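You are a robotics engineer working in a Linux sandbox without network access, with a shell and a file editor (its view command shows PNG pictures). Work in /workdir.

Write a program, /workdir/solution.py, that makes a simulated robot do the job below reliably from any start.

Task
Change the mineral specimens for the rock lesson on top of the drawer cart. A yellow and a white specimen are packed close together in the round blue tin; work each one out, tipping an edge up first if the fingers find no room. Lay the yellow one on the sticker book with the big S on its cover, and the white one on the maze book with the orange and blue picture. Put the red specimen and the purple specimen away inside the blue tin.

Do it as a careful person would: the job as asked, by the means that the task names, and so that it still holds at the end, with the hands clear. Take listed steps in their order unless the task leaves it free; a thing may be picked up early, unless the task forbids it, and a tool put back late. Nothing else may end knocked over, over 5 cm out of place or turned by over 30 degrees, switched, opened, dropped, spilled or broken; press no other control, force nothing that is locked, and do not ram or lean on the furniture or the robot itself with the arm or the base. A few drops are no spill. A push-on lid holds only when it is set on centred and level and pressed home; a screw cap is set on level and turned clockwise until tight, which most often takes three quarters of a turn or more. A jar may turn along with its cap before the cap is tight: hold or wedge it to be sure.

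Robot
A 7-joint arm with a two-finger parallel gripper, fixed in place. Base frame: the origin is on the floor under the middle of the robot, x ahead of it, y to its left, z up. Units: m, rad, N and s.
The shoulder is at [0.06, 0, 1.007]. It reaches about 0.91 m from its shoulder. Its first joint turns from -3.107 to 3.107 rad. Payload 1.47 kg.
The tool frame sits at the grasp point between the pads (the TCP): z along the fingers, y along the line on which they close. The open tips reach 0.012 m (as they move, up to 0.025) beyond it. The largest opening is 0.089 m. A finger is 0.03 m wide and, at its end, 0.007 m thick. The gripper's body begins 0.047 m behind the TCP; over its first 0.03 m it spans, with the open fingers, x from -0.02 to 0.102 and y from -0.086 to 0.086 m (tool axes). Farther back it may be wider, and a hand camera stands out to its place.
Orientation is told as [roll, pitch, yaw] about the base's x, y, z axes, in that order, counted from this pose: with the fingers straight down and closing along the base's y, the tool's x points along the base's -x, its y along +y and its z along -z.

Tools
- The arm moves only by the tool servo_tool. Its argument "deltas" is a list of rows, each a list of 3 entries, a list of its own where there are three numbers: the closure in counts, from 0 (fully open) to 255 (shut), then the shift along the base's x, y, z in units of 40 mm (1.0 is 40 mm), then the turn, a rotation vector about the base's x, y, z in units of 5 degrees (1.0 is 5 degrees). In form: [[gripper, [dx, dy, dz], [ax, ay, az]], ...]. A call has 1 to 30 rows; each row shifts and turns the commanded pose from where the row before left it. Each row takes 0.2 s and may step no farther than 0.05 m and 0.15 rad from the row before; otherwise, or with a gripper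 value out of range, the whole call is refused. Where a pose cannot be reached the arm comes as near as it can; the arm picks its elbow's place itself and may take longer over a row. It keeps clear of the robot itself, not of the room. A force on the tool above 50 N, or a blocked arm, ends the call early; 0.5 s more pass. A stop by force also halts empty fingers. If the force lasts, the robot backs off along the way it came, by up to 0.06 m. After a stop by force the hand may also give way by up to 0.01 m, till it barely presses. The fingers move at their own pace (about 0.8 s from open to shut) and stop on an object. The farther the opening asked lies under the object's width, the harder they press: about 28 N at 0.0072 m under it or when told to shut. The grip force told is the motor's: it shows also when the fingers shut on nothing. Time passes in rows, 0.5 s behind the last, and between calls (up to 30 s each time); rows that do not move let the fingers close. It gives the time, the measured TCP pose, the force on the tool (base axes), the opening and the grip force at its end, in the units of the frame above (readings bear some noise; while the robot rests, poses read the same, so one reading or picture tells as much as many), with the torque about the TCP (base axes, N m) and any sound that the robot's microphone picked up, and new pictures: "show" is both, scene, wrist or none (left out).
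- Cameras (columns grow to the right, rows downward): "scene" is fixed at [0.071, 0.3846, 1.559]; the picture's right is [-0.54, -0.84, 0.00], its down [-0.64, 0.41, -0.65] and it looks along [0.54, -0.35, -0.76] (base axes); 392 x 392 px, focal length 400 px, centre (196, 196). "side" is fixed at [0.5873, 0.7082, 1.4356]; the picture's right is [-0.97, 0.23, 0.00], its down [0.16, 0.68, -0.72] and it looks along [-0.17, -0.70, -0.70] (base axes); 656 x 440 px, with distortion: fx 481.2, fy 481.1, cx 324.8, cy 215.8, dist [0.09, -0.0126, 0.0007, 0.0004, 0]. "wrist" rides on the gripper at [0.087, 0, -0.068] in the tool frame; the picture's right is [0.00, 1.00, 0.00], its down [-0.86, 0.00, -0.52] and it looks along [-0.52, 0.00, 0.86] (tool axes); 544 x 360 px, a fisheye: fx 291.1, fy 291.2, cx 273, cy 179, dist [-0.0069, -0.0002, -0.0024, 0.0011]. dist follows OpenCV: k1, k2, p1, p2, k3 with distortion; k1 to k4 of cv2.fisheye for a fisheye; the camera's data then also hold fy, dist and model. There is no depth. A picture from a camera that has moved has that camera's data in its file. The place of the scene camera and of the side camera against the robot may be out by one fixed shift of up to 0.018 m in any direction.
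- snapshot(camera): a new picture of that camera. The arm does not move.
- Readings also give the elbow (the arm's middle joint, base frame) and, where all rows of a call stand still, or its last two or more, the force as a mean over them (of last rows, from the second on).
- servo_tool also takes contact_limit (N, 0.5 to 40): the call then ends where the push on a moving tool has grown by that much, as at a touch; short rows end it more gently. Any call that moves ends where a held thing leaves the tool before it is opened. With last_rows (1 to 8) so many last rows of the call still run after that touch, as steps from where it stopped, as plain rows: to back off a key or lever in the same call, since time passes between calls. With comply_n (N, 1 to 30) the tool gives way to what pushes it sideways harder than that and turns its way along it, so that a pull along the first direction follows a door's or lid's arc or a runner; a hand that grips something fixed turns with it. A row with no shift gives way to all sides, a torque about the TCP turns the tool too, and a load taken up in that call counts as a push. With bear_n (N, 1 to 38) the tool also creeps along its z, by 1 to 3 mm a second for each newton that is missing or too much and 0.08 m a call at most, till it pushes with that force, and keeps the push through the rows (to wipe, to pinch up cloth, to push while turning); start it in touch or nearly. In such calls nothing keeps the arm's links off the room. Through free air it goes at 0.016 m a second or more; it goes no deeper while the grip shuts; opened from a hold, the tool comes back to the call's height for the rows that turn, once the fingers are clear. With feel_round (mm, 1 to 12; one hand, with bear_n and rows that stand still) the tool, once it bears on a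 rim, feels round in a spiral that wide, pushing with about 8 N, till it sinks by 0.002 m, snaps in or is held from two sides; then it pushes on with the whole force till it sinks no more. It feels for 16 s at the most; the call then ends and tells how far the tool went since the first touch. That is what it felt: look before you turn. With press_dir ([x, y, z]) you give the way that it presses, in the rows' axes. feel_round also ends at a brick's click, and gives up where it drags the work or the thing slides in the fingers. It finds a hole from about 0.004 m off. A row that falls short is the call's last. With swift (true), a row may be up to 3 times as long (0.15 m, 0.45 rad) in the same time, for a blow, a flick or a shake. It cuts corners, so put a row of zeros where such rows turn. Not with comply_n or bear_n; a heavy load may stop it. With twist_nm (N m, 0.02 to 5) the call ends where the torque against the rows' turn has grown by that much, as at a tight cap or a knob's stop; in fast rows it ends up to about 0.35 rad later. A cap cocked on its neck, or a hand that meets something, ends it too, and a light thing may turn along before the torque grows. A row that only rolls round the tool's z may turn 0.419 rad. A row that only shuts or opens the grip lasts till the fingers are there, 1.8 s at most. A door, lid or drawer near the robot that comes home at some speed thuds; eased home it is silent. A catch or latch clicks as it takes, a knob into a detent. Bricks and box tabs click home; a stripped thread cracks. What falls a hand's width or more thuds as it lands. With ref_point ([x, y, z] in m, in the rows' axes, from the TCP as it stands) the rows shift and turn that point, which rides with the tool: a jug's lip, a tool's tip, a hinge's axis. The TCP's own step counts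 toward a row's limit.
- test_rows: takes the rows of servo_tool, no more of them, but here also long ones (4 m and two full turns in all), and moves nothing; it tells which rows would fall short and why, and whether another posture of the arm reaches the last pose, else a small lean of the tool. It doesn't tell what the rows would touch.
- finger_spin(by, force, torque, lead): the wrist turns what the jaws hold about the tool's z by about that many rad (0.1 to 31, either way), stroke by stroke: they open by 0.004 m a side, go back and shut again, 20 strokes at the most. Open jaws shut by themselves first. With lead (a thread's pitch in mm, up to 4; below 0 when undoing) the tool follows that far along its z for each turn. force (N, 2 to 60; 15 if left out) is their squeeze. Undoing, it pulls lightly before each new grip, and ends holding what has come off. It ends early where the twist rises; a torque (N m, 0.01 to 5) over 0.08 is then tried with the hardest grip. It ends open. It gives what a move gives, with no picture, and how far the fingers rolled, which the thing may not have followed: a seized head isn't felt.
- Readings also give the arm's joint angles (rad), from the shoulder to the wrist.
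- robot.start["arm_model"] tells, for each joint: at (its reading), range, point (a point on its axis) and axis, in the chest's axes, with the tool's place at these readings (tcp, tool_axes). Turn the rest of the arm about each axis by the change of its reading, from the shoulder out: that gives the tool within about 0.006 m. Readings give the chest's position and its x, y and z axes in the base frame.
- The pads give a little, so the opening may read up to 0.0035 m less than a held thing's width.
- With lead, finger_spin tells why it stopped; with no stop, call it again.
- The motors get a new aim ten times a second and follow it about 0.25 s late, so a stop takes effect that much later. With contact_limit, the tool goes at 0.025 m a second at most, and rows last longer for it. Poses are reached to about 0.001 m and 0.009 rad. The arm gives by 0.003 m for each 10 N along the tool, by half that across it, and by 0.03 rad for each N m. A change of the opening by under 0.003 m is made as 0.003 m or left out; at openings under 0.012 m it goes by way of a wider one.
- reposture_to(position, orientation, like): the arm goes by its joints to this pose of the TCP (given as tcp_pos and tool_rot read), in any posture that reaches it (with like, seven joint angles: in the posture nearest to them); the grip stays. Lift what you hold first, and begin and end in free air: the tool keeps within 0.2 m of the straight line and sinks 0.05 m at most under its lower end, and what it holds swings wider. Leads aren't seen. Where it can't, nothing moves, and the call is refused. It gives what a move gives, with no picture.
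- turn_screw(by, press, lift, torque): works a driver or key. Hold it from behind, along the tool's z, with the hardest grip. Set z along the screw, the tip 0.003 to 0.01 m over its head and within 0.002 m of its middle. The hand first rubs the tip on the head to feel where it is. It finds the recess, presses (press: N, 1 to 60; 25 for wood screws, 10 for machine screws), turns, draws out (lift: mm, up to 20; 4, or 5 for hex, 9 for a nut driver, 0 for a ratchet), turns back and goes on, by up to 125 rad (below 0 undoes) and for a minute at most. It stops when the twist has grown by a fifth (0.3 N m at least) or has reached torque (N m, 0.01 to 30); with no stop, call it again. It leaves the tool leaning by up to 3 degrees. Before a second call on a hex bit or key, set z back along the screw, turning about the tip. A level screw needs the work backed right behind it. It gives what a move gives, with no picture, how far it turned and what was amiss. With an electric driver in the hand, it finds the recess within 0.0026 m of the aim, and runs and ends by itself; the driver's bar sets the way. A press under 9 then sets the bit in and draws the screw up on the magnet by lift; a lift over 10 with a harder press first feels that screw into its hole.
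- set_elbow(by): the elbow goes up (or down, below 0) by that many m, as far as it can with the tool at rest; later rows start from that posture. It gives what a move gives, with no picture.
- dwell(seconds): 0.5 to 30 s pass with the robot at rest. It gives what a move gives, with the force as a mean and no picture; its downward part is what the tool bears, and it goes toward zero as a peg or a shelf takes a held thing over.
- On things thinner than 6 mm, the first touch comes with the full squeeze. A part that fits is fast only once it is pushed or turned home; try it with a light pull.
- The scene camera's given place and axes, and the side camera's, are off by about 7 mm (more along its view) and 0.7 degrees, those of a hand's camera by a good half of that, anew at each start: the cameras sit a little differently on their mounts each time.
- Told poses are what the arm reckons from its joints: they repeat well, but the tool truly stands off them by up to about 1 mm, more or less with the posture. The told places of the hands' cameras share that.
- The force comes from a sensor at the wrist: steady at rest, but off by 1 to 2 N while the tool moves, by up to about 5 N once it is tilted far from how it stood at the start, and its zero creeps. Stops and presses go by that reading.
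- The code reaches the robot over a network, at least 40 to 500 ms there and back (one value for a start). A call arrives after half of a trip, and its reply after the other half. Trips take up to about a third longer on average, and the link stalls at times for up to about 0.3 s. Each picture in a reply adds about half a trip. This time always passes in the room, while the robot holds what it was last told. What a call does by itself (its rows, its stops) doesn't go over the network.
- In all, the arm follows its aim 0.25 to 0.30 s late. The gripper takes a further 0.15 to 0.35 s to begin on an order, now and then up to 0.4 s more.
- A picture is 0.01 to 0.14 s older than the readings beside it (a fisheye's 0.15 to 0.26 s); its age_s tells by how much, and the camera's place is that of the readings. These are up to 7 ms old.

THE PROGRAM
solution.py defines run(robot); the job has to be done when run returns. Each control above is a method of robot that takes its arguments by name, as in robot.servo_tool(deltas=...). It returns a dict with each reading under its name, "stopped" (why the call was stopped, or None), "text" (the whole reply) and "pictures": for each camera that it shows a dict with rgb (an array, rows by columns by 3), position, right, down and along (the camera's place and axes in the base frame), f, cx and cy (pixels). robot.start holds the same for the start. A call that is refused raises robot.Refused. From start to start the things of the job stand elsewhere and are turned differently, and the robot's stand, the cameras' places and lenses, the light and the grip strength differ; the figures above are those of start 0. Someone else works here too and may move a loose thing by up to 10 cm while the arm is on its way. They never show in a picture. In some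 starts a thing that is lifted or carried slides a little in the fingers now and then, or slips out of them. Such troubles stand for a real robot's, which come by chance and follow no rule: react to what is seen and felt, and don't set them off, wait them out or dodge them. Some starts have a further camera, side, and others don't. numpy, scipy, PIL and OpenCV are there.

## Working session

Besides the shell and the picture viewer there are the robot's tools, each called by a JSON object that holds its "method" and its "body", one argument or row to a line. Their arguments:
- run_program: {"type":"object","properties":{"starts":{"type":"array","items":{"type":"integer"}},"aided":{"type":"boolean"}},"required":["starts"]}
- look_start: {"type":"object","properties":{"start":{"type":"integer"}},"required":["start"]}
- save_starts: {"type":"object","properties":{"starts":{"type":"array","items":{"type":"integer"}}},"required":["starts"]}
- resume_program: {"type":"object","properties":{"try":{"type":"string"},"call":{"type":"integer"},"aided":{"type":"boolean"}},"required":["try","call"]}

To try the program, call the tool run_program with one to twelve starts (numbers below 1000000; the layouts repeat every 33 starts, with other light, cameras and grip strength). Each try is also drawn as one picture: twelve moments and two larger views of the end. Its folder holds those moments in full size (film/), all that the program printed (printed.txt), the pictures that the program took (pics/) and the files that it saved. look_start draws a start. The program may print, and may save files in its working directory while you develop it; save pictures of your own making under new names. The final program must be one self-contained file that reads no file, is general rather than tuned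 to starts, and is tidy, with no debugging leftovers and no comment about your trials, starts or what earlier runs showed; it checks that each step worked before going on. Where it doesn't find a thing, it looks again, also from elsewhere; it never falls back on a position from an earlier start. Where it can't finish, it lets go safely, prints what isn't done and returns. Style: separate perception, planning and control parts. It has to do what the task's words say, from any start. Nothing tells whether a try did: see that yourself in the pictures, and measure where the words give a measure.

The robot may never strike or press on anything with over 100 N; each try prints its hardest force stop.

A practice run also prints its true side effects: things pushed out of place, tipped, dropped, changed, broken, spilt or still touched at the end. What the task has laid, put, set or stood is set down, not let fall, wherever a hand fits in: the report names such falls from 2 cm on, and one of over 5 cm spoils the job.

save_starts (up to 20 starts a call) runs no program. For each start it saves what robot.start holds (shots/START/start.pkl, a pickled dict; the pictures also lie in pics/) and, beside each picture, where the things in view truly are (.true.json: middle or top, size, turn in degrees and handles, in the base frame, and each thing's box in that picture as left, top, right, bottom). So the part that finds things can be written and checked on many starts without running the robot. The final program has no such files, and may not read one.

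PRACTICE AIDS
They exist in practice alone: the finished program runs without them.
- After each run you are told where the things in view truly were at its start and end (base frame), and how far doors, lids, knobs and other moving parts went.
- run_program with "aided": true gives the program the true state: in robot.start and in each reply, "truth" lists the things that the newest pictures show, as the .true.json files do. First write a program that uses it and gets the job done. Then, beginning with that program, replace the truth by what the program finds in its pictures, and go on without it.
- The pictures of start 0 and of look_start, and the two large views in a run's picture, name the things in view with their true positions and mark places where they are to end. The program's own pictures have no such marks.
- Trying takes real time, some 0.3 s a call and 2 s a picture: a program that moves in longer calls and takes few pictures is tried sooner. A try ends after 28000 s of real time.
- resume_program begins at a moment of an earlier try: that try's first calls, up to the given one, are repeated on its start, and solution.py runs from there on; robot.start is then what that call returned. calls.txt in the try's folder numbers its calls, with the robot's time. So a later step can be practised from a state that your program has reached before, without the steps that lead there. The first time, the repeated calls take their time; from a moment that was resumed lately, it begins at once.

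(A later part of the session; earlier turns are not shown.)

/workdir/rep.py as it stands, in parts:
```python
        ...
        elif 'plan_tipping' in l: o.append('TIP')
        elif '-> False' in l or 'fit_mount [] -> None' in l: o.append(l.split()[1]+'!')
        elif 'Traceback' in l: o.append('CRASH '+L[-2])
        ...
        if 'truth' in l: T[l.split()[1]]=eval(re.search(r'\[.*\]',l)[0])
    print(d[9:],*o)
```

{"method": "run_program", "body": {
  "starts": [2,3,5,7,8,14,15,16,17,18,19],
  "aided": true
}}

```text
start 2: the program ran to its end; ended at 252 s after 170 calls; force stops 0; side effects: none; picture: runs/011_start2/film.png
truly, at the start (base frame, m): pyrite specimen middle [0.601, 0.171, 0.805], turned 180.0 degrees; sticker book middle [0.465, 0.331, 0.793], turned -172.0 degrees; quartz specimen middle [0.653, 0.172, 0.808], turned -180.0 degrees; puzzle book middle [0.484, 0.105, 0.792], turned -96.0 degrees; jasper specimen middle [0.675, 0.33, 0.801], turned -105.0 degrees; notions tin middle [0.629, 0.17, 0.81], turned 180.0 degrees; amethyst specimen middle [0.486, -0.007, 0.803], turned -9.0 degrees
truly, at the end (base frame, m): pyrite specimen middle [0.461, 0.332, 0.807], turned 180.0 degrees; sticker book middle [0.465, 0.331, 0.793], turned -172.0 degrees; quartz specimen middle [0.485, 0.103, 0.809], turned 179.0 degrees; puzzle book middle [0.484, 0.105, 0.792], turned -96.0 degrees; jasper specimen middle [0.655, 0.168, 0.805], turned -42.0 degrees; notions tin middle [0.629, 0.17, 0.81], turned -180.0 degrees; amethyst specimen middle [0.613, 0.155, 0.807], turned -20.0 degrees
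truly, parts that move: cart crayon drawer slides from 0 (shut) to 230 (open) mm: 0 at the start, 0 to 0 on the way, 0 at the end; cart pencil drawer slides from 0 (shut) to 230 (open) mm: 0 at the start, 0 to 0 on the way, 0 at the end; cart marker drawer slides from 0 (shut) to 230 (open) mm: 0 at the start, 0 to 0 on the way, 0 at the end; cart letter drawer slides from 0 (shut) to 230 (open) mm: 0 at the start, 0 to 0 on the way, 0 at the end; copier copy key slides from 0 (shut) to 3 (open) mm: -0 at the start, -0 to -0 on the way, -0 at the end; copier power key slides from 0 (shut) to 3 (open) mm: -0 at the start, -0 to -0 on the way, -0 at the end
All four specimens are in their places.

start 3: the program ran to its end; ended at 329 s after 203 calls; force stops 0; side effects: none; picture: runs/011_start3/film.png
truly, at the start (base frame, m): pyrite specimen middle [0.573, 0.215, 0.805], turned 180.0 degrees; sticker book middle [0.399, 0.318, 0.793], turned -1.0 degrees; quartz specimen middle [0.624, 0.216, 0.808], turned 180.0 degrees; puzzle book middle [0.452, 0.081, 0.792], turned 14.0 degrees; jasper specimen middle [0.663, 0.319, 0.801], turned 96.0 degrees; notions tin middle [0.6, 0.215, 0.81], turned 180.0 degrees; amethyst specimen middle [0.53, -0.037, 0.803], turned -138.0 degrees; pocket paint case middle [0.453, -0.275, 0.814], turned -90.0 degrees; pencil box middle [0.598, -0.29, 0.829], turned -90.0 degrees; cart crayon drawer middle [0.508, 0.165, 0.704], slid to 0.0 (shut 0.0, open 0.23)
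truly, at the end (base frame, m): pyrite specimen middle [0.395, 0.318, 0.807], turned 180.0 degrees; sticker book middle [0.399, 0.318, 0.793], turned -1.0 degrees; quartz specimen middle [0.453, 0.084, 0.809], turned -179.0 degrees; puzzle book middle [0.452, 0.081, 0.792], turned 14.0 degrees; jasper specimen middle [0.629, 0.215, 0.805], turned 179.0 degrees; notions tin middle [0.6, 0.215, 0.81], turned 180.0 degrees; amethyst specimen middle [0.583, 0.23, 0.807], turned -115.0 degrees
truly, parts that move: cart crayon drawer slides from 0 (shut) to 230 (open) mm: 0 at the start, 0 to 0 on the way, 0 at the end; cart pencil drawer slides from 0 (shut) to 230 (open) mm: 0 at the start, 0 to 0 on the way, 0 at the end; cart marker drawer slides from 0 (shut) to 230 (open) mm: 0 at the start, 0 to 0 on the way, 0 at the end; cart letter drawer slides from 0 (shut) to 230 (open) mm: 0 at the start, 0 to 0 on the way, 0 at the end; copier copy key slides from 0 (shut) to 3 (open) mm: -0 at the start, -0 to -0 on the way, -0 at the end
All four specimens are in their places.

start 5: the program ran to its end; ended at 262 s after 170 calls; force stops 0; side effects: none; picture: runs/011_start5/film.png
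truly, at the start (base frame, m): pyrite specimen middle [0.572, 0.117, 0.805], turned 180.0 degrees; sticker book middle [0.422, 0.243, 0.793], turned 88.0 degrees; quartz specimen middle [0.624, 0.118, 0.808], turned 180.0 degrees; puzzle book middle [0.421, 0.077, 0.792], turned 90.0 degrees; jasper specimen middle [0.454, 0.347, 0.801], turned -133.0 degrees; notions tin middle [0.6, 0.117, 0.81], turned 180.0 degrees; amethyst specimen middle [0.635, 0.007, 0.803], turned 29.0 degrees; cart crayon drawer middle [0.508, 0.165, 0.704], slid to 0.0 (shut 0.0, open 0.23)
truly, at the end (base frame, m): pyrite specimen middle [0.418, 0.244, 0.807], turned 180.0 degrees; sticker book middle [0.422, 0.243, 0.793], turned 88.0 degrees; quartz specimen middle [0.423, 0.077, 0.809], turned 180.0 degrees; puzzle book middle [0.421, 0.077, 0.792], turned 90.0 degrees; jasper specimen middle [0.63, 0.117, 0.805], turned -175.0 degrees; notions tin middle [0.6, 0.117, 0.81], turned 180.0 degrees; amethyst specimen middle [0.58, 0.12, 0.807], turned 9.0 degrees
truly, parts that move: cart crayon drawer slides from 0 (shut) to 230 (open) mm: 0 at the start, 0 to 0 on the way, 0 at the end; cart pencil drawer slides from 0 (shut) to 230 (open) mm: 0 at the start, 0 to 0 on the way, 0 at the end; cart marker drawer slides from 0 (shut) to 230 (open) mm: 0 at the start, 0 to 0 on the way, 0 at the end; cart letter drawer slides from 0 (shut) to 230 (open) mm: 0 at the start, 0 to 0 on the way, 0 at the end; copier power key slides from 0 (shut) to 3 (open) mm: -0 at the start, -0 to -0 on the way, -0 at the end; copier copy key slides from 0 (shut) to 3 (open) mm: -0 at the start, -0 to -0 on the way, -0 at the end
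All four specimens are in their places.

start 7: the program ran to its end; ended at 239 s after 168 calls; force stops 0; side effects: none; picture: runs/011_start7/film.png
truly, at the start (base frame, m): pyrite specimen middle [0.622, 0.124, 0.805], turned 180.0 degrees; sticker book middle [0.504, 0.307, 0.793], turned -172.0 degrees; quartz specimen middle [0.674, 0.125, 0.808], turned 180.0 degrees; puzzle book middle [0.471, 0.009, 0.792], turned -115.0 degrees; jasper specimen middle [0.694, 0.283, 0.801], turned -161.0 degrees; notions tin middle [0.65, 0.124, 0.81], turned 180.0 degrees; amethyst specimen middle [0.539, 0.173, 0.803], turned 125.0 degrees; cart crayon drawer middle [0.558, 0.165, 0.704], slid to 0.0 (shut 0.0, open 0.23)
truly, at the end (base frame, m): pyrite specimen middle [0.501, 0.309, 0.807], turned 180.0 degrees; sticker book middle [0.504, 0.307, 0.793], turned -172.0 degrees; quartz specimen middle [0.472, 0.008, 0.809], turned 179.0 degrees; puzzle book middle [0.471, 0.009, 0.792], turned -115.0 degrees; jasper specimen middle [0.678, 0.127, 0.805], turned -157.0 degrees; notions tin middle [0.65, 0.124, 0.81], turned 180.0 degrees; amethyst specimen middle [0.626, 0.124, 0.807], turned 125.0 degrees
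truly, parts that move: cart crayon drawer slides from 0 (shut) to 230 (open) mm: 0 at the start, 0 to 0 on the way, 0 at the end; cart pencil drawer slides from 0 (shut) to 230 (open) mm: 0 at the start, 0 to 0 on the way, 0 at the end; copier power key slides from 0 (shut) to 3 (open) mm: -0 at the start, -0 to -0 on the way, -0 at the end; cart marker drawer slides from 0 (shut) to 230 (open) mm: 0 at the start, 0 to 0 on the way, 0 at the end; cart letter drawer slides from 0 (shut) to 230 (open) mm: 0 at the start, 0 to 0 on the way, 0 at the end; copier copy key slides from 0 (shut) to 3 (open) mm: -0 at the start, -0 to -0 on the way, -0 at the end
All four specimens are in their places.

start 8: the program ran to its end; ended at 291 s after 189 calls; force stops 0; side effects: none; picture: runs/011_start8/film.png
truly, at the start (base frame, m): pyrite specimen middle [0.573, 0.227, 0.805], turned 180.0 degrees; sticker book middle [0.455, 0.347, 0.793], turned -82.0 degrees; quartz specimen middle [0.624, 0.228, 0.808], turned 180.0 degrees; puzzle book middle [0.403, 0.077, 0.792], turned 5.0 degrees; jasper specimen middle [0.667, 0.358, 0.801], turned 17.0 degrees; notions tin middle [0.6, 0.227, 0.81], turned 180.0 degrees; amethyst specimen middle [0.484, 0.248, 0.803], turned -177.0 degrees; pocket paint case middle [0.453, -0.275, 0.814], turned -90.0 degrees; pencil box middle [0.598, -0.29, 0.829], turned -90.0 degrees; copier copy key middle [0.443, -0.468, 0.901], slid to -0.0 (shut 0.0, open 0.003); cart crayon drawer middle [0.508, 0.165, 0.704], slid to 0.0 (shut 0.0, open 0.23)
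truly, at the end (base frame, m): pyrite specimen middle [0.451, 0.346, 0.807], turned 180.0 degrees; sticker book middle [0.455, 0.347, 0.793], turned -82.0 degrees; quartz specimen middle [0.407, 0.077, 0.809], turned 178.0 degrees; puzzle book middle [0.403, 0.077, 0.792], turned 5.0 degrees; jasper specimen middle [0.624, 0.233, 0.805], turned 30.0 degrees; notions tin middle [0.601, 0.226, 0.81], turned 179.0 degrees; amethyst specimen middle [0.572, 0.228, 0.807], turned -178.0 degrees
truly, parts that move: copier copy key slides from 0 (shut) to 3 (open) mm: -0 at the start, -0 to -0 on the way, -0 at the end; cart crayon drawer slides from 0 (shut) to 230 (open) mm: 0 at the start, 0 to 0 on the way, 0 at the end; cart pencil drawer slides from 0 (shut) to 230 (open) mm: 0 at the start, 0 to 0 on the way, 0 at the end; cart marker drawer slides from 0 (shut) to 230 (open) mm: 0 at the start, 0 to 0 on the way, 0 at the end; cart letter drawer slides from 0 (shut) to 230 (open) mm: 0 at the start, 0 to 0 on the way, 0 at the end
Setback: the white specimen slipped out of the fingers.
All four specimens are in their places.

start 14: the program ran to its end; ended at 274 s after 195 calls; force stops 0; side effects: none; picture: runs/011_start14/film.png
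truly, at the start (base frame, m): pyrite specimen middle [0.584, 0.12, 0.805], turned 180.0 degrees; sticker book middle [0.47, 0.264, 0.793], turned 1.0 degrees; quartz specimen middle [0.636, 0.121, 0.808], turned 180.0 degrees; puzzle book middle [0.484, -0.004, 0.792], turned -5.0 degrees; jasper specimen middle [0.687, 0.238, 0.801], turned -15.0 degrees; notions tin middle [0.612, 0.12, 0.81], turned 180.0 degrees; amethyst specimen middle [0.573, -0.092, 0.803], turned 101.0 degrees; pocket paint case middle [0.503, -0.325, 0.814], turned -90.0 degrees
truly, at the end (base frame, m): pyrite specimen middle [0.469, 0.262, 0.807], turned 180.0 degrees; sticker book middle [0.47, 0.264, 0.793], turned 1.0 degrees; quartz specimen middle [0.485, -0.002, 0.809], turned 180.0 degrees; puzzle book middle [0.485, -0.004, 0.792], turned -5.0 degrees; jasper specimen middle [0.64, 0.119, 0.805], turned -32.0 degrees; notions tin middle [0.612, 0.12, 0.81], turned 180.0 degrees; amethyst specimen middle [0.588, 0.129, 0.807], turned 98.0 degrees
truly, parts that move: cart crayon drawer slides from 0 (shut) to 230 (open) mm: 0 at the start, 0 to 0 on the way, 0 at the end; cart pencil drawer slides from 0 (shut) to 230 (open) mm: 0 at the start, 0 to 0 on the way, 0 at the end; cart marker drawer slides from 0 (shut) to 230 (open) mm: 0 at the start, 0 to 0 on the way, 0 at the end; cart letter drawer slides from 0 (shut) to 230 (open) mm: 0 at the start, 0 to 0 on the way, 0 at the end; copier copy key slides from 0 (shut) to 3 (open) mm: -0 at the start, -0 to -0 on the way, -0 at the end; copier power key slides from 0 (shut) to 3 (open) mm: -0 at the start, -0 to -0 on the way, -0 at the end
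Setback: the red specimen slid in the fingers.
All four specimens are in their places.

start 15: the program ran to its end; ended at 537 s after 397 calls; force stops 0; side effects: none; picture: runs/011_start15/film.png
truly, at the start (base frame, m): pyrite specimen middle [0.489, 0.171, 0.805], turned 180.0 degrees; sticker book middle [0.372, 0.29, 0.793], turned -82.0 degrees; quartz specimen middle [0.541, 0.172, 0.808], turned -180.0 degrees; puzzle book middle [0.372, 0.105, 0.792], turned -96.0 degrees; jasper specimen middle [0.594, 0.338, 0.801], turned 94.0 degrees; notions tin middle [0.517, 0.17, 0.81], turned 180.0 degrees; amethyst specimen middle [0.576, 0.032, 0.803], turned 61.0 degrees
truly, at the end (base frame, m): pyrite specimen middle [0.369, 0.291, 0.807], turned 180.0 degrees; sticker book middle [0.372, 0.29, 0.793], turned -82.0 degrees; quartz specimen middle [0.373, 0.104, 0.809], turned -179.0 degrees; puzzle book middle [0.372, 0.105, 0.792], turned -96.0 degrees; jasper specimen middle [0.634, 0.328, 0.801], turned 169.0 degrees; notions tin middle [0.517, 0.17, 0.81], turned 180.0 degrees; amethyst specimen middle [0.544, 0.169, 0.807], turned 114.0 degrees
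truly, parts that move: cart crayon drawer slides from 0 (shut) to 230 (open) mm: 0 at the start, 0 to 0 on the way, 0 at the end; cart pencil drawer slides from 0 (shut) to 230 (open) mm: 0 at the start, 0 to 0 on the way, 0 at the end; cart marker drawer slides from 0 (shut) to 230 (open) mm: 0 at the start, 0 to 0 on the way, 0 at the end; cart letter drawer slides from 0 (shut) to 230 (open) mm: 0 at the start, 0 to 0 on the way, 0 at the end; copier power key slides from 0 (shut) to 3 (open) mm: -0 at the start, -0 to -0 on the way, -0 at the end
Setback: the red specimen slid in the fingers.
Setback: the red specimen slid in the fingers.
Setback: the red specimen slid in the fingers.
Setback: the red specimen slid in the fingers.
Setback: the red specimen slid in the fingers.
Setback: the red specimen slid in the fingers.
Setback: the red specimen slid in the fingers.
Setback: the red specimen slid in the fingers.
Setback: the red specimen slid in the fingers.
Not done: the red specimen is not at the tin.

start 16: the program ran to its end; ended at 440 s after 258 calls; force stops 0; side effects: none; picture: runs/011_start16/film.png
truly, at the start (base frame, m): pyrite specimen middle [0.522, 0.143, 0.805], turned 180.0 degrees; sticker book middle [0.378, 0.237, 0.793], turned 65.0 degrees; quartz specimen middle [0.574, 0.144, 0.808], turned -180.0 degrees; puzzle book middle [0.393, 0.024, 0.792], turned -9.0 degrees; jasper specimen middle [0.543, 0.343, 0.801], turned 176.0 degrees; notions tin middle [0.55, 0.142, 0.81], turned 180.0 degrees; amethyst specimen middle [0.617, 0.019, 0.803], turned -65.0 degrees; pocket paint case middle [0.403, -0.275, 0.814], turned -90.0 degrees
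truly, at the end (base frame, m): pyrite specimen middle [0.375, 0.239, 0.807], turned 175.0 degrees; sticker book middle [0.378, 0.237, 0.793], turned 65.0 degrees; quartz specimen middle [0.396, 0.026, 0.809], turned -180.0 degrees; puzzle book middle [0.393, 0.024, 0.792], turned -9.0 degrees; jasper specimen middle [0.577, 0.143, 0.805], turned 171.0 degrees; notions tin middle [0.55, 0.142, 0.81], turned 180.0 degrees; amethyst specimen middle [0.531, 0.121, 0.807], turned -129.0 degrees
truly, parts that move: cart crayon drawer slides from 0 (shut) to 230 (open) mm: 0 at the start, 0 to 0 on the way, 0 at the end; cart pencil drawer slides from 0 (shut) to 230 (open) mm: 0 at the start, 0 to 0 on the way, 0 at the end; cart marker drawer slides from 0 (shut) to 230 (open) mm: 0 at the start, 0 to 0 on the way, 0 at the end; copier copy key slides from 0 (shut) to 3 (open) mm: -0 at the start, -0 to -0 on the way, -0 at the end; cart letter drawer slides from 0 (shut) to 230 (open) mm: 0 at the start, 0 to 0 on the way, 0 at the end; copier power key slides from 0 (shut) to 3 (open) mm: -0 at the start, -0 to -0 on the way, -0 at the end
Setback: the yellow specimen slid in the fingers.
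Setback: the yellow specimen slid in the fingers.
Setback: the yellow specimen slid in the fingers.
Setback: the purple specimen is not where it was.
All four specimens are in their places.

start 17: the program ran to its end; ended at 716 s after 424 calls; force stops 0; side effects: none; picture: runs/011_start17/film.png
truly, at the start (base frame, m): pyrite specimen middle [0.533, 0.171, 0.805], turned 180.0 degrees; sticker book middle [0.425, 0.325, 0.793], turned -11.0 degrees; quartz specimen middle [0.585, 0.172, 0.808], turned -180.0 degrees; puzzle book middle [0.416, 0.105, 0.792], turned -96.0 degrees; jasper specimen middle [0.654, 0.344, 0.801], turned -17.0 degrees; notions tin middle [0.561, 0.17, 0.81], turned 180.0 degrees; amethyst specimen middle [0.611, -0.027, 0.803], turned 82.0 degrees; pocket paint case middle [0.453, -0.275, 0.814], turned -90.0 degrees; copier copy key middle [0.443, -0.468, 0.901], slid to -0.0 (shut 0.0, open 0.003); pencil box middle [0.598, -0.29, 0.829], turned -90.0 degrees; copier power key middle [0.538, -0.468, 0.901], slid to -0.0 (shut 0.0, open 0.003)
truly, at the end (base frame, m): pyrite specimen middle [0.419, 0.324, 0.802], turned 166.0 degrees; sticker book middle [0.421, 0.327, 0.793], turned -14.0 degrees; quartz specimen middle [0.418, 0.106, 0.809], turned 170.0 degrees; puzzle book middle [0.416, 0.105, 0.792], turned -96.0 degrees; jasper specimen middle [0.585, 0.173, 0.805], turned 3.0 degrees; notions tin middle [0.559, 0.171, 0.81], turned 179.0 degrees; amethyst specimen middle [0.537, 0.188, 0.807], turned 84.0 degrees
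truly, parts that move: copier copy key slides from 0 (shut) to 3 (open) mm: -0 at the start, -0 to -0 on the way, -0 at the end; copier power key slides from 0 (shut) to 3 (open) mm: -0 at the start, -0 to -0 on the way, -0 at the end; cart crayon drawer slides from 0 (shut) to 230 (open) mm: 0 at the start, 0 to 0 on the way, 0 at the end; cart pencil drawer slides from 0 (shut) to 230 (open) mm: 0 at the start, 0 to 0 on the way, 0 at the end; cart marker drawer slides from 0 (shut) to 230 (open) mm: 0 at the start, 0 to 0 on the way, 0 at the end; cart letter drawer slides from 0 (shut) to 230 (open) mm: 0 at the start, 0 to 0 on the way, 0 at the end
Setback: the yellow specimen slid in the fingers.
Setback: the yellow specimen slid in the fingers.
Setback: the yellow specimen slid in the fingers.
Setback: the white specimen slid in the fingers.
Setback: the yellow specimen slid in the fingers.
Setback: the yellow specimen slipped out of the fingers.
Setback: the yellow specimen slipped out of the fingers.
Setback: the fingers missed the yellow specimen.
Setback: the red specimen slid in the fingers.
Setback: the red specimen slid in the fingers.
Setback: the purple specimen is not where it was.
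All four specimens are in their places.

start 18: the program ran to its end; ended at 246 s after 168 calls; force stops 0; side effects: none; picture: runs/011_start18/film.png
truly, at the start (base frame, m): pyrite specimen middle [0.573, 0.174, 0.805], turned 180.0 degrees; sticker book middle [0.424, 0.244, 0.793], turned 57.0 degrees; quartz specimen middle [0.624, 0.175, 0.808], turned 180.0 degrees; puzzle book middle [0.593, -0.021, 0.792], turned -56.0 degrees; jasper specimen middle [0.601, 0.289, 0.801], turned 98.0 degrees; notions tin middle [0.6, 0.174, 0.81], turned 180.0 degrees; amethyst specimen middle [0.458, 0.006, 0.803], turned 166.0 degrees
truly, at the end (base frame, m): pyrite specimen middle [0.423, 0.245, 0.807], turned 180.0 degrees; sticker book middle [0.424, 0.244, 0.793], turned 57.0 degrees; quartz specimen middle [0.594, -0.02, 0.809], turned 170.0 degrees; puzzle book middle [0.593, -0.021, 0.792], turned -56.0 degrees; jasper specimen middle [0.628, 0.174, 0.805], turned -176.0 degrees; notions tin middle [0.6, 0.174, 0.81], turned 180.0 degrees; amethyst specimen middle [0.577, 0.186, 0.807], turned 166.0 degrees
truly, parts that move: cart crayon drawer slides from 0 (shut) to 230 (open) mm: 0 at the start, 0 to 0 on the way, 0 at the end; cart pencil drawer slides from 0 (shut) to 230 (open) mm: 0 at the start, 0 to 0 on the way, 0 at the end; cart marker drawer slides from 0 (shut) to 230 (open) mm: 0 at the start, 0 to 0 on the way, 0 at the end; copier power key slides from 0 (shut) to 3 (open) mm: -0 at the start, -0 to -0 on the way, -0 at the end; cart letter drawer slides from 0 (shut) to 230 (open) mm: 0 at the start, 0 to 0 on the way, 0 at the end; copier copy key slides from 0 (shut) to 3 (open) mm: -0 at the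 start, -0 to -0 on the way, -0 at the end
All four specimens are in their places.

start 19: the program ran to its end; ended at 302 s after 191 calls; force stops 0; side effects: none; picture: runs/011_start19/film.png
truly, at the start (base frame, m): pyrite specimen middle [0.539, 0.17, 0.805], turned 180.0 degrees; sticker book middle [0.504, 0.326, 0.793], turned 167.0 degrees; quartz specimen middle [0.59, 0.171, 0.808], turned 180.0 degrees; puzzle book middle [0.421, 0.105, 0.792], turned -96.0 degrees; jasper specimen middle [0.62, 0.331, 0.801], turned 28.0 degrees; notions tin middle [0.566, 0.17, 0.81], turned 180.0 degrees; amethyst specimen middle [0.535, -0.002, 0.803], turned -74.0 degrees; pocket paint case middle [0.453, -0.275, 0.814], turned -90.0 degrees
truly, at the end (base frame, m): pyrite specimen middle [0.501, 0.328, 0.807], turned 180.0 degrees; sticker book middle [0.504, 0.326, 0.793], turned 167.0 degrees; quartz specimen middle [0.422, 0.105, 0.809], turned 167.0 degrees; puzzle book middle [0.421, 0.105, 0.792], turned -96.0 degrees; jasper specimen middle [0.591, 0.185, 0.805], turned 39.0 degrees; notions tin middle [0.567, 0.17, 0.81], turned -180.0 degrees; amethyst specimen middle [0.545, 0.173, 0.807], turned -75.0 degrees
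truly, parts that move: cart crayon drawer slides from 0 (shut) to 230 (open) mm: 0 at the start, 0 to 0 on the way, 0 at the end; cart pencil drawer slides from 0 (shut) to 230 (open) mm: 0 at the start, 0 to 0 on the way, 0 at the end; cart marker drawer slides from 0 (shut) to 230 (open) mm: 0 at the start, 0 to 0 on the way, 0 at the end; cart letter drawer slides from 0 (shut) to 230 (open) mm: 0 at the start, 0 to 0 on the way, 0 at the end
Setback: the white specimen slipped out of the fingers.
All four specimens are in their places.
```

```bash
cd /workdir && python - <<'EOF'
s=open('rep.py').read()
s=s.replace("elif '-> False' in l or","elif l.startswith('seat'): o.append('s'+l[5:])\n        elif 'slid_in' in l: pass\n        elif '-> False' in l or")
s=s.replace("    print(d[9:],*o)","    print(d[14:],' '.join(o)[:600])")
open('rep.py','w').write(s)
EOF
python rep.py 011
```

```text
2 | y -10/0 w32 c0.8 s3.5 | w 0/0 w35 c0.2 s0.4 | r -65/8 w39 c1.3 s0.4 | p -130/0 w36 c0.5 s0.1
3 | y -10/0 w32 c0.7 s2.6 | w 5/4 w35 c0.6 s0.3 | r 10/12 w47 c3.8 s0.3 P:cart | r -110/0 w38 c0.4 s2.4 | p -80/0 w36 c0.3 s0.4
5 | y -10/0 w32 c0.8 s3.3 | w 0/4 w35 c0.6 s0.9 | r 45/0 w38 c0.3 s1.9 | p 0/0 w37 c0.3 s0.2
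7 | y -10/0 w31 c0.8 s3.0 | w 0/4 w34 c0.5 s0.3 | r 0/8 w39 c1.0 s1.1 | p 5/0 w36 c0.0 s0.3
8 | y -10/0 w32 c0.5 s3.5 | w 5/4 w35 c0.5 s0.9 SLIP@71 qua from [0.624, 0.228, 0.817] to [0.631, 0.234, 0.808] SLIP@71 not from [0.6, 0.227, 0.81] to [0.603, 0.226, 0.81] | w 5/4 w35 c1.6 s2.2 | r 0/14 w40 c2.1 s0.5 | p -5/0 w38 c0.3 s0.2
14 | y -10/0 w32 c0.8 s3.2 | w 0/0 w35 c0.2 s0.1 | r 0/6 w39 c0.5 s2.8 stop@110 z0.8234 | r 0/6 w39 c0.5 s2.7 stop@142 z0.8261 | p -20/0 w37 c0.1 s0.0
15 | y -10/0 w32 c0.5 s3.0 | w 10/0 w33 c0.2 s0.3 | r -45/10 w41 c1.9 SLIP@107 SLIP@110 jas from [0.595, 0.337, 0.801] to [0.596, 0.335, 0.801] s10.4 stop@113 z0.8224 | r -40/10 w41 c1.8 SLIP@141 jas from [0.596, 0.332, 0.801] to [0.598, 0.329, 0.801] s8.3 stop@144 z0.8207 | r -30/10 w41 c1.8 SLIP@172 jas from [0.599, 0.329, 0.801] to [0.6, 0.327, 0.801] s8.9 stop@175 z0.8221 | p -60/6 w38 c0.7 s0.2 | r -20/10 w41 c1.7 SLIP@240 jas from [0.601, 0.326, 0.801] to [0.603, 0.325, 0.801] s10.3 stop@243 z0.8195 | r -10/10 w40 c1.7 SLIP@269 jas from [0.605, 0.325, 0.801] to [0.607, 0.323, 0.801] s11.1 s
16 | y -10/0 w32 c0.5 s4.1 stop@37 z0.8207 | y -10/0 w31 c0.4 s5.1 | y -10/0 w32 c3.6 s4.1 stop@83 z0.8208 | w 5/4 w35 c0.5 s1.1 | y -25/0 w33 c4.4 s3.4 | r 5/0 w39 c0.1 s0.9 | p 0/12 w37 c2.1 still_there! | p -80/0 w38 c0.5 s0.3
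17 | y -10/0 w32 c0.8 s4.4 | y -10/0 w32 c1.0 s3.7 | y -10/0 w32 c4.0 s3.7 | w 5/0 w35 c0.4 SLIP@106 qua from [0.585, 0.171, 0.808] to [0.584, 0.172, 0.808] SLIP@106 not from [0.561, 0.17, 0.81] to [0.561, 0.17, 0.81] s11.1 | w 0/0 w35 c0.1 s0.3 | y -25/0 w34 c4.2 s3.9 stop@167 z0.8231 | y -25/0 w32 c2.3 s2.4 SLIP@190 pyr from [0.532, 0.171, 0.814] to [0.534, 0.154, 0.805] | y -135/0 w44 c5.4 s1.7 SLIP@212 pyr from [0.534, 0.155, 0.813] to [0.496, 0.315, 0.799] SLIP@212 sti from [0.425, 0.325, 0.793] to [0.421, 0.326, 0.793] | y -10/0 w36 c0.0 SLIP@228 pyr from [0.496, 0.315, 0.799] to [0.496, 0.
18 | y -10/0 w32 c0.7 s3.3 | w 5/4 w34 c0.6 s0.1 | r -85/0 w38 c0.3 s0.2 | p -25/0 w38 c0.4 s0.2
19 | y -10/0 w32 c0.7 s2.8 | w 5/0 w35 c0.4 s0.0 SLIP@71 qua from [0.59, 0.171, 0.817] to [0.597, 0.179, 0.808] SLIP@71 not from [0.566, 0.17, 0.81] to [0.567, 0.17, 0.81] | w 0/0 w36 c3.1 s0.2 | r 20/2 w39 c0.3 s0.4 | p -15/0 w37 c0.1 s0.1
```

```bash
cd /workdir && ls && cat src/p0_head.py src/p1_perception.py
```

```text
build.sh
cal_test.py
col.py
col2.py
dv.py
ed.py
geo.py
lib0.py
mont.py
pics
rep.py
runs
seg.sh
short.py
shots
sol.py
solution.py
src
start0
summ.py
t1.py
t2.py
t3.py
t4.py
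t5.py
t6.py
t7.py
t8.py
t9.py
t_perc.py
v
"""Change the mineral specimens on the drawer cart.

The yellow and the white specimen go from the blue tin onto their books, then the
red and the purple one go into the tin. The file has three parts: perception
(pictures to places), planning (places to hand poses) and control (moves, checks
and the job itself). Lengths are in metres, angles in radians, all in the base frame.
"""
from dataclasses import dataclass, field, replace

import cv2
import numpy as np
from scipy.optimize import least_squares
from scipy.spatial.transform import Rotation

DEG = np.pi / 180

# The job: where each specimen belongs, and the two steps in their order.
GOALS = {"yellow": "sticker book", "white": "maze book", "red": "tin", "purple": "tin"}
STEPS = (("yellow", "white"), ("red", "purple"))

# Sizes of the furniture and the things.
CART_Z = 0.79
CART_HALF = np.array([0.1675, 0.23])
WALL_GAP = 0.024                    # from the cart's back edge to the wall
FRAME_DEPTH, FRAME_Z = 0.050, 1.09  # the picture frame that stands out from the wall
TIN_OUTER, TIN_INNER = 0.060, 0.056
TIN_FLOOR_Z, TIN_RIM_Z = CART_Z + 0.004, CART_Z + 0.040
BOOK_HALF = {"maze book": (0.050, 0.070), "sticker book": (0.055, 0.075)}
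BOOK_Z = {"maze book": CART_Z + 0.005, "sticker book": CART_Z + 0.006}
STONE_WAIST = 0.012                 # a specimen is widest about this far over its foot

# Printed fields of the covers: half width, lower and upper end (the title is up).
PANEL = (0.041, -0.052, 0.015)
SKY = (0.0375, -0.020, 0.015)
HILLS = (0.0375, -0.048, -0.025)
TITLE = (0.045, 0.023, 0.058)


class Setback(Exception):
    """A step did not work out; the job looks again and makes a new plan."""


def direction(angle):
    return np.array([np.cos(angle), np.sin(angle)])


def axes(angle):
    """Rows: the x and the y axis of a frame that is turned by the angle."""
    return np.array([direction(angle), direction(angle + 90 * DEG)])


def length(vectors):
    return np.linalg.norm(vectors, axis=-1)


@dataclass
class Book:
    name: str
    centre: np.ndarray
    angle: float

    def local(self, xy):
        return (xy - self.centre) @ axes(self.angle).T

    def distance(self, xy):
        """How far points lie outside the cover (below zero: on it)."""
        return (abs(self.local(xy)) - BOOK_HALF[self.name]).max(-1)

    def in_field(self, xy, printed, margin=0.0):
        half, low, high = printed
        uv = self.local(xy) - (0, (low + high) / 2)
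        return (abs(uv) - (half, (high - low) / 2)).max(-1) < margin


@dataclass
class Stone:
    outline: np.ndarray     # convex and anticlockwise
    z: float                # height of the outline
    measured: bool = False  # from close by

    @property
    def centre(self):
        moments = cv2.moments((self.outline * 1000).astype(np.float32))
        return np.array([moments["m10"], moments["m01"]]) / moments["m00"] / 1000

    def distance(self, xy):
        """How far points lie outside the outline, at least (below zero: inside)."""
        edges = np.roll(self.outline, -1, 0) - self.outline
        normals = edges[:, ::-1] * (1, -1) / length(edges)[:, None]
        return (xy @ normals.T - (self.outline * normals).sum(1)).max(-1)

    def border(self, count=72):
        """Evenly spaced points of the outline."""
        ring = np.vstack([self.outline, self.outline[:1]])
        way = np.r_[0, np.cumsum(length(np.diff(ring, axis=0)))]
        at = np.linspace(0, way[-1], count, endpoint=False)
        return np.stack([np.interp(at, way, ring[:, k]) for k in (0, 1)], 1)


@dataclass
class World:
    """Where things were last seen."""
    cart: np.ndarray
    tin: np.ndarray = None
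    books: dict = field(default_factory=dict)
    stones: dict = field(default_factory=dict)

    @property
    def wall(self):
        return self.cart[0] + CART_HALF[0] + WALL_GAP

    def off_cart(self, xy):
        return (abs(xy - self.cart) - CART_HALF).max(-1)

    def in_tin(self, xy):
        return length(xy - self.tin) < TIN_INNER

    def others(self, colour):
        return [stone for name, stone in self.stones.items() if name != colour]


# ---------------------------------------------------------------------------
# Perception
# ---------------------------------------------------------------------------

WOOD_RGB = np.array([0.77, 0.685, 0.54])  # the cart's top serves as the colour standard
STONE_AREA = 0.0013


class Picture:
    """A picture with its camera's geometry; `mount` corrects the camera's told pose."""

    def __init__(self, data, mount=np.zeros(6)):
        self.data = data
        self.rgb = cv2.GaussianBlur(np.asarray(data["rgb"], np.float32) / 255, (0, 0), 0.7)
        told = np.array([data["right"], data["down"], data["along"]], float)
        self.position = np.array(data["position"], float) + mount[:3] @ told
        self.axes = Rotation.from_rotvec(mount[3:]).as_matrix() @ told
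        self.gain = np.ones(3)

    def rays(self, xy, z):
        """Points of a level plane in the camera's axes."""
        points = np.concatenate([xy, np.full_like(xy[..., :1], z)], -1)
        return (points - self.position) @ self.axes.T

    def pixels(self, xy, z):
        x, y, depth = np.moveaxis(self.rays(xy, z), -1, 0)
        lens, k = self.data, self.data.get("dist")
        if lens.get("model") == "fisheye":
            radius = np.hypot(x, y) + 1e-12
            angle = np.arctan2(radius, depth)
            scale = angle * np.polyval([*k[::-1], 1], angle ** 2) / radius
            x, y = x * scale, y * scale
        else:
            x, y = x / np.maximum(depth, 1e-3), y / np.maximum(depth, 1e-3)
            if k is not None:
                r2 = np.minimum(x * x + y * y, 2)
                scale = np.polyval([k[4], k[1], k[0], 1], r2)
                x, y = (x * scale + 2 * k[2] * x * y + k[3] * (r2 + 2 * x * x),
                        y * scale + 2 * k[3] * x * y + k[2] * (r2 + 2 * y * y))
        return (np.float32(x * lens["f"] + lens["cx"]),
                np.float32(y * lens.get("fy", lens["f"]) + lens["cy"]))

    def slide(self, xy, z, new_z):
        """Move points along their lines of sight to another height."""
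        eye = self.position
        return eye[:2] + (xy - eye[:2]) * (new_z - eye[2]) / (z - eye[2])

    def balance(self, cart):
        """Take out colour cast and exposure by the look of the cart's wood."""
        view = TopView(self, cart, CART_HALF, CART_Z, 0.004)
        if view.wood.sum() > 50:
            self.gain = self.gain * WOOD_RGB / np.median(view.rgb[view.wood], 0)
        return self


def grid(centre, half, cell):
    counts = np.round(np.broadcast_to(half, 2) / cell)
    lines = [c + np.arange(-n, n + 1) * cell for c, n in zip(centre, counts)]
    return np.stack(np.meshgrid(*lines, indexing="ij"), -1)


class TopView:
    """A picture laid out on a level plane, as if seen from straight above."""

    def __init__(self, picture, centre, half, z, cell):
        self.picture, self.z, self.cell = picture, z, cell
        self.xy = grid(centre, half, cell)
        seen = cv2.remap(picture.rgb, *picture.pixels(self.xy, z), cv2.INTER_LINEAR)
        self.rgb = np.float32(seen * picture.gain)
        self.hue, self.sat, self.val = cv2.split(cv2.cvtColor(self.rgb, cv2.COLOR_RGB2HSV))

    def coloured(self, hue_from, hue_to, sat, val):
        return (((self.hue - hue_from) % 360 < hue_to - hue_from)
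                & (self.sat > sat) & (self.val > val))

    def excess(self, first, second):
        """How much one colour channel exceeds another, whatever the brightness."""
        first, second = (self.rgb[..., "rgb".index(name)] for name in (first, second))
        return (first - second) / (self.val + 1e-3)

    @property
    def wood(self):
        return self.coloured(24, 65, 0.15, 0.35) & (self.sat < 0.5)

    def at(self, z):
        return self.picture.slide(self.xy, self.z, z)

    def morph(self, mask, operation, radius):
        reach = max(1, round(radius / self.cell))
        disc = np.uint8(length(grid((0, 0), reach, 1)) <= reach + 0.3)
        return cv2.morphologyEx(np.uint8(mask), operation, disc) > 0

    def share(self, mask, stencil):
        """For each cell, the share of the stencil round it that lies on the mask."""
        weights = np.float32(stencil) / stencil.sum()
        return cv2.filter2D(np.float32(mask), -1, weights, borderType=cv2.BORDER_CONSTANT)

    def peak(self, score):
        return score.max(), self.xy[np.unravel_index(score.argmax(), score.shape)]

    def contour(self, mask):
        found, _ = cv2.findContours(np.uint8(mask), cv2.RETR_EXTERNAL, cv2.CHAIN_APPROX_NONE)
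        columns, rows = np.vstack(found)[:, 0].T
        return self.xy[rows, columns]


def patches(mask):
    count, labels = cv2.connectedComponents(np.uint8(mask))
    return [labels == k for k in range(1, count)]


def find_cart(picture, centre, half, cell):
    """The middle of the wooden rectangle that is the cart's top, or None."""
    view = TopView(picture, centre, half, CART_Z, cell)
    strip = 10 * cell
    stencil = grid((0, 0), CART_HALF + strip, cell)
    wood, edges = view.wood, []
    for axis in (0, 1):
        beside = abs(stencil[..., 1 - axis]) < CART_HALF[1 - axis]
        for side in (-1, 1):
            beyond = side * stencil[..., axis] - CART_HALF[axis]
            edges.append(view.share(wood, beside & (beyond < 0) & (beyond > -strip))
                         - view.share(wood, beside & (beyond > 0)))
    best, middle = view.peak(np.prod(np.maximum(edges, 0.01), 0) ** 0.25)
    return middle if best > 0.2 else None


def find_book(picture, name, cart):
    """The book whose cover design fits the picture best, or None."""
    view = TopView(picture, cart, CART_HALF + 0.05, BOOK_Z[name], 0.0025)
    cover = view.coloured(225, 325, 0.1, 0.15) & (view.val < 0.68)
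    pale = (view.sat < 0.32) & (view.val > 0.55) & (view.excess("r", "b") < 0.19)
    orange = view.coloured(5, 30, 0.55, 0.4)
    stencil = grid((0, 0), 0.095, view.cell)

    def fit(angle):
        book = Book(name, np.zeros(2), angle)
        panel = book.in_field(stencil, PANEL)
        score = view.share(cover, (book.distance(stencil) < 0) & ~panel)
        if name == "maze book":
            score = (2 * score + view.share(pale, book.in_field(stencil, SKY))
                     + 2 * view.share(orange, book.in_field(stencil, HILLS))) / 5
        else:
            lettered = pale | view.coloured(38, 60, 0.38, 0.4)
            score = (2 * score + view.share(lettered, panel)) / 3 - view.share(orange, panel)
        return (*view.peak(score), angle)

    angle = max(map(fit, np.arange(0, 360, 10) * DEG), key=lambda found: found[0])[2]
    score, centre, angle = max(map(fit, angle + np.arange(-8, 9) * DEG), key=lambda found: found[0])
    return Book(name, centre, angle) if score > 0.6 else None


def find_tin(picture, cart):
    """The tin's middle, from the lines of sight that graze its wall, or None."""
    def blue(view):
        return view.morph(view.coloured(195, 232, 0.42, 0.08), cv2.MORPH_OPEN, 0.001)

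    wide = TopView(picture, cart, CART_HALF + 0.02, TIN_RIM_Z, 0.003)
    disc = length(grid((0, 0), TIN_OUTER, wide.cell)) < TIN_OUTER
    filled, centre = wide.peak(wide.share(blue(wide), disc))
    if filled < 0.25:
        return None
    view = TopView(picture, centre, 0.11, TIN_RIM_Z, 0.0007)
    top = view.contour(max(patches(blue(view)), key=np.sum))
    run = picture.slide(top, TIN_RIM_Z, CART_Z) - top

    def miss(middle):
        along = np.clip(((middle - top) * run).sum(1) / (length(run) ** 2 + 1e-12), 0, 1)
        return length(top + run * along[:, None] - middle) - TIN_OUTER

    centre = max(grid(centre, 0.03, 0.003).reshape(-1, 2), key=lambda c: (abs(miss(c)) < 0.003).sum())
    centre = least_squares(miss, centre, loss="cauchy", f_scale=0.001, x_scale=0.001).x
    grazing = (abs(miss(centre)) < 0.0025).sum() * view.cell
    return centre if grazing > 2 * TIN_OUTER else None


def stone_mask(view, colour, world):
    """Cells of the specimen's colour, and cells where the background looks much like it."""
    sticker, maze = world.books["sticker book"], world.books["maze book"]
    page = view.at(BOOK_Z["sticker book"])
    in_tin = world.in_tin(view.at(TIN_RIM_Z))
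    beside_cart = world.off_cart(view.at(CART_Z)) > -0.004
    if colour == "yellow":
        alike = sticker.in_field(page, PANEL)
        loose = strict = view.coloured(38, 75, 0.35, 0.12) & (view.excess("g", "b") > 0.31)
        tinned = view.coloured(30, 110, 0.35, 0.08)
    elif colour == "white":
        titles = sticker.in_field(page, TITLE, 0.003) | maze.in_field(page, TITLE, 0.003)
        alike = sticker.in_field(page, PANEL, 0.005) | titles
        loose = (view.sat < 0.15) & (view.val > 0.42) & (view.excess("g", "r") < 0.055) & ~beside_cart
        strict = loose & np.where(titles, view.val > 0.64, view.excess("g", "b") < 0.035)
        tinned = (view.sat < 0.45) & (view.excess("r", "b") < 0.14) & (view.val > 0.16)
        tinned &= ~view.coloured(245, 300, 0.2, 0)
    elif colour == "red":
        alike = maze.in_field(page, HILLS, 0.012) | beside_cart
        loose = tinned = view.coloured(-20, 25, 0.5, 0.12)
        strict = view.coloured(-10, 17, 0.68, 0.25)
    else:
        on_sticker = sticker.distance(page) < 0.004
        alike = on_sticker | (maze.distance(page) < 0.004)
        loose = tinned = view.coloured(243, 300, 0.22, 0.15)
        strict = loose & (view.excess("b", "g") * view.val > np.where(on_sticker, 0.21, 0.15))
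    return np.select([in_tin, alike], [tinned, strict], loose), alike & ~in_tin


def find_stone(picture, colour, world, centre, half, cell):
    """The specimen of that colour within a rectangle of the cart, or None."""
    view = TopView(picture, centre, half, TIN_FLOOR_Z + STONE_WAIST, cell)
    mask, alike = stone_mask(view, colour, world)
    solid = view.morph(mask & (world.off_cart(view.xy) < 0.015), cv2.MORPH_OPEN, 0.006)
    cores = [core for core in patches(solid) if core.sum() * cell ** 2 > 0.25 * STONE_AREA]
    last = world.stones.get(colour)

    def likelihood(core):
        size = core.sum() * cell ** 2 / STONE_AREA
        middle = view.xy[core].mean(0)
        thickness = 2 * cell * cv2.distanceTransform(np.uint8(core), cv2.DIST_L2, 5).max()
        extent = 2 * length(view.xy[core] - middle).max()
        shape = min(1, size, 1.5 / size) * min(1, thickness / 0.028) * min(1, 0.065 / extent) ** 2
        stayed = last is not None and length(middle - last.centre) < 0.02
        return shape * (1 - 0.55 * alike[core].mean()) * (1.5 if stayed else 1)

    core = max(cores, key=likelihood, default=None)
    if core is None or likelihood(core) < 0.15:
        return None
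    near = np.where(alike, view.morph(core, cv2.MORPH_DILATE, 0.003),
                    view.morph(core, cv2.MORPH_DILATE, 0.009))
    whole = max(patches(view.morph(mask & near, cv2.MORPH_OPEN, 0.001)), key=np.sum)
    hull = cv2.convexHull(np.float32(view.contour(whole) * 1000))
    return Stone(cv2.approxPolyDP(hull, 0.3, True)[:, 0].astype(float) / 1000, view.z)


def merge_views(pictures, stones):
    """One outline, at its true height, from the same specimen in two pictures."""
    def apart(z):
        first, second = (p.slide(s.centre, s.z, z) for p, s in zip(pictures, stones))
        return length(first - second)

    z = min(CART_Z + np.arange(0.006, 0.06, 0.0005), key=apart)
    outlines = [p.slide(s.outline, s.z, z) for p, s in zip(pictures, stones)]
    around = direction(np.arange(0, 360, 4) * DEG)
    mean = np.mean([outline[(outline @ around).argmax(0)] for outline in outlines], 0)
    return Stone(cv2.convexHull(np.float32(mean * 1000))[:, 0].astype(float) / 1000, z, measured=True)


def still_there(picture, colour, world):
    """Whether the specimen shows where it was last seen."""
    stone = world.stones[colour]
    view = TopView(picture, stone.centre, 0.04, stone.z + 0.004, 0.001)
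    return stone_mask(view, colour, world)[0][stone.distance(view.xy) < -0.005].mean() > 0.3


def slid_in_fingers(before, after, colour, world):
    """Whether the specimen lagged behind the hand between two pictures of the hand camera."""
    stone, seats = world.stones[colour], []
    for picture in (before, after):
        seen = find_stone(picture, colour, world, stone.centre, 0.06, 0.0007)
        if seen is None:
            return False
        z = stone.z + picture.position[2] - before.position[2]
        seats.append(picture.slide(seen.centre, seen.z, z) - picture.position[:2])
    print("seat %.1f" % (1e3 * length(seats[1] - seats[0])), file=open("dbg.txt", "a"))  #DBG
    return length(seats[1] - seats[0]) > 0.0035


def goal_in_place(picture, goal, world):
    """Whether the tin or a book still hides the wood where it was last seen."""
    if goal == "tin":
        view = TopView(picture, world.tin, TIN_OUTER, TIN_RIM_Z, 0.001)
        covered = length(view.xy - world.tin) < TIN_OUTER
    else:
        book = world.books[goal]
        view = TopView(picture, book.centre, 0.1, BOOK_Z[goal], 0.001)
        covered = (book.distance(view.xy) < -0.004) & ~book.in_field(view.xy, PANEL)
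    bare = view.morph(view.wood & (view.hue < 43) & covered, cv2.MORPH_OPEN, 0.002)
    return bare.sum() < 0.05 * covered.sum()


def track_print(pictures, book, reach):
    """Corners of a cover's print, each as a list of (picture number, line of sight)."""
    z, patch = BOOK_Z[book.name], 11
    views = [TopView(picture, book.centre, 0.13, z, 0.0007) for picture in pictures]
    greys = [cv2.GaussianBlur(view.rgb.mean(-1), (0, 0), 0.7) for view in views]
    inside = np.uint8(book.distance(views[0].xy) < -0.008)
    corners = cv2.goodFeaturesToTrack(greys[0], 25, 0.03, 10, mask=inside, blockSize=9)

    def summit(before, at, after):
        return (before - after) / (2 * (before - 2 * at + after) - 1e-9)

    for column, row in [] if corners is None else corners[:, 0].astype(int):
        def window(grey, half):
            return grey[row - half:row + half + 1, column - half:column + half + 1]

        track = []
        for number, (view, grey) in enumerate(zip(views, greys)):
            match = cv2.matchTemplate(window(grey, patch + reach), window(greys[0], patch),
                                      cv2.TM_CCOEFF_NORMED)
            _, best, _, (j, i) = cv2.minMaxLoc(match)
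            if best > 0.85 and 0 < i < 2 * reach and 0 < j < 2 * reach:
                shift = np.array([i + summit(*match[i - 1:i + 2, j]), j + summit(*match[i, j - 1:j + 2])])
                point = view.xy[row, column] + (shift - reach) * view.cell
                track.append((number, view.picture.rays(point, z)))
        if len(track) > 1:
            yield track


def fit_mount(shots, books):
    """How the hand camera truly sits: the correction that makes all views of the covers agree."""
    mount = np.zeros(6)
    for reach in (30, 12, 5):
        pictures = [Picture(shot, mount) for shot in shots]
        tracks = [(BOOK_Z[book.name], track) for book in books
                  for track in track_print(pictures, book, reach)]
        if len(tracks) < 8:
            return None
        sightings = [(k, z, *sight) for k, (z, track) in enumerate(tracks) for sight in track]
        corner, height, number, ray = map(np.array, zip(*sightings))
        told = [Picture(shot) for shot in shots]
        told_axes = np.array([picture.axes for picture in told])[number]
        told_eye = np.array([picture.position for picture in told])[number]

        def scatter(trial):
            eye = told_eye + trial[:3] @ told_axes
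            sight = np.einsum("ni,nij->nj", ray @ Rotation.from_rotvec(trial[3:]).as_matrix(), told_axes)
            hits = (eye + sight * ((height - eye[:, 2]) / sight[:, 2])[:, None])[:, :2]
            means = np.stack([np.bincount(corner, hit) / np.bincount(corner) for hit in hits.T], 1)
            return (hits - means[corner]).ravel()

        mount = least_squares(lambda m: np.r_[scatter(m) / 0.0005, m[:3] / 0.005, m[3:] / 0.01],
                              mount, loss="soft_l1", x_scale=0.001).x
    well_seen = (np.bincount(number) >= 6).sum() >= len(shots) - 1
    return mount if well_seen and np.median(abs(scatter(mount))) < 0.0004 else None
```

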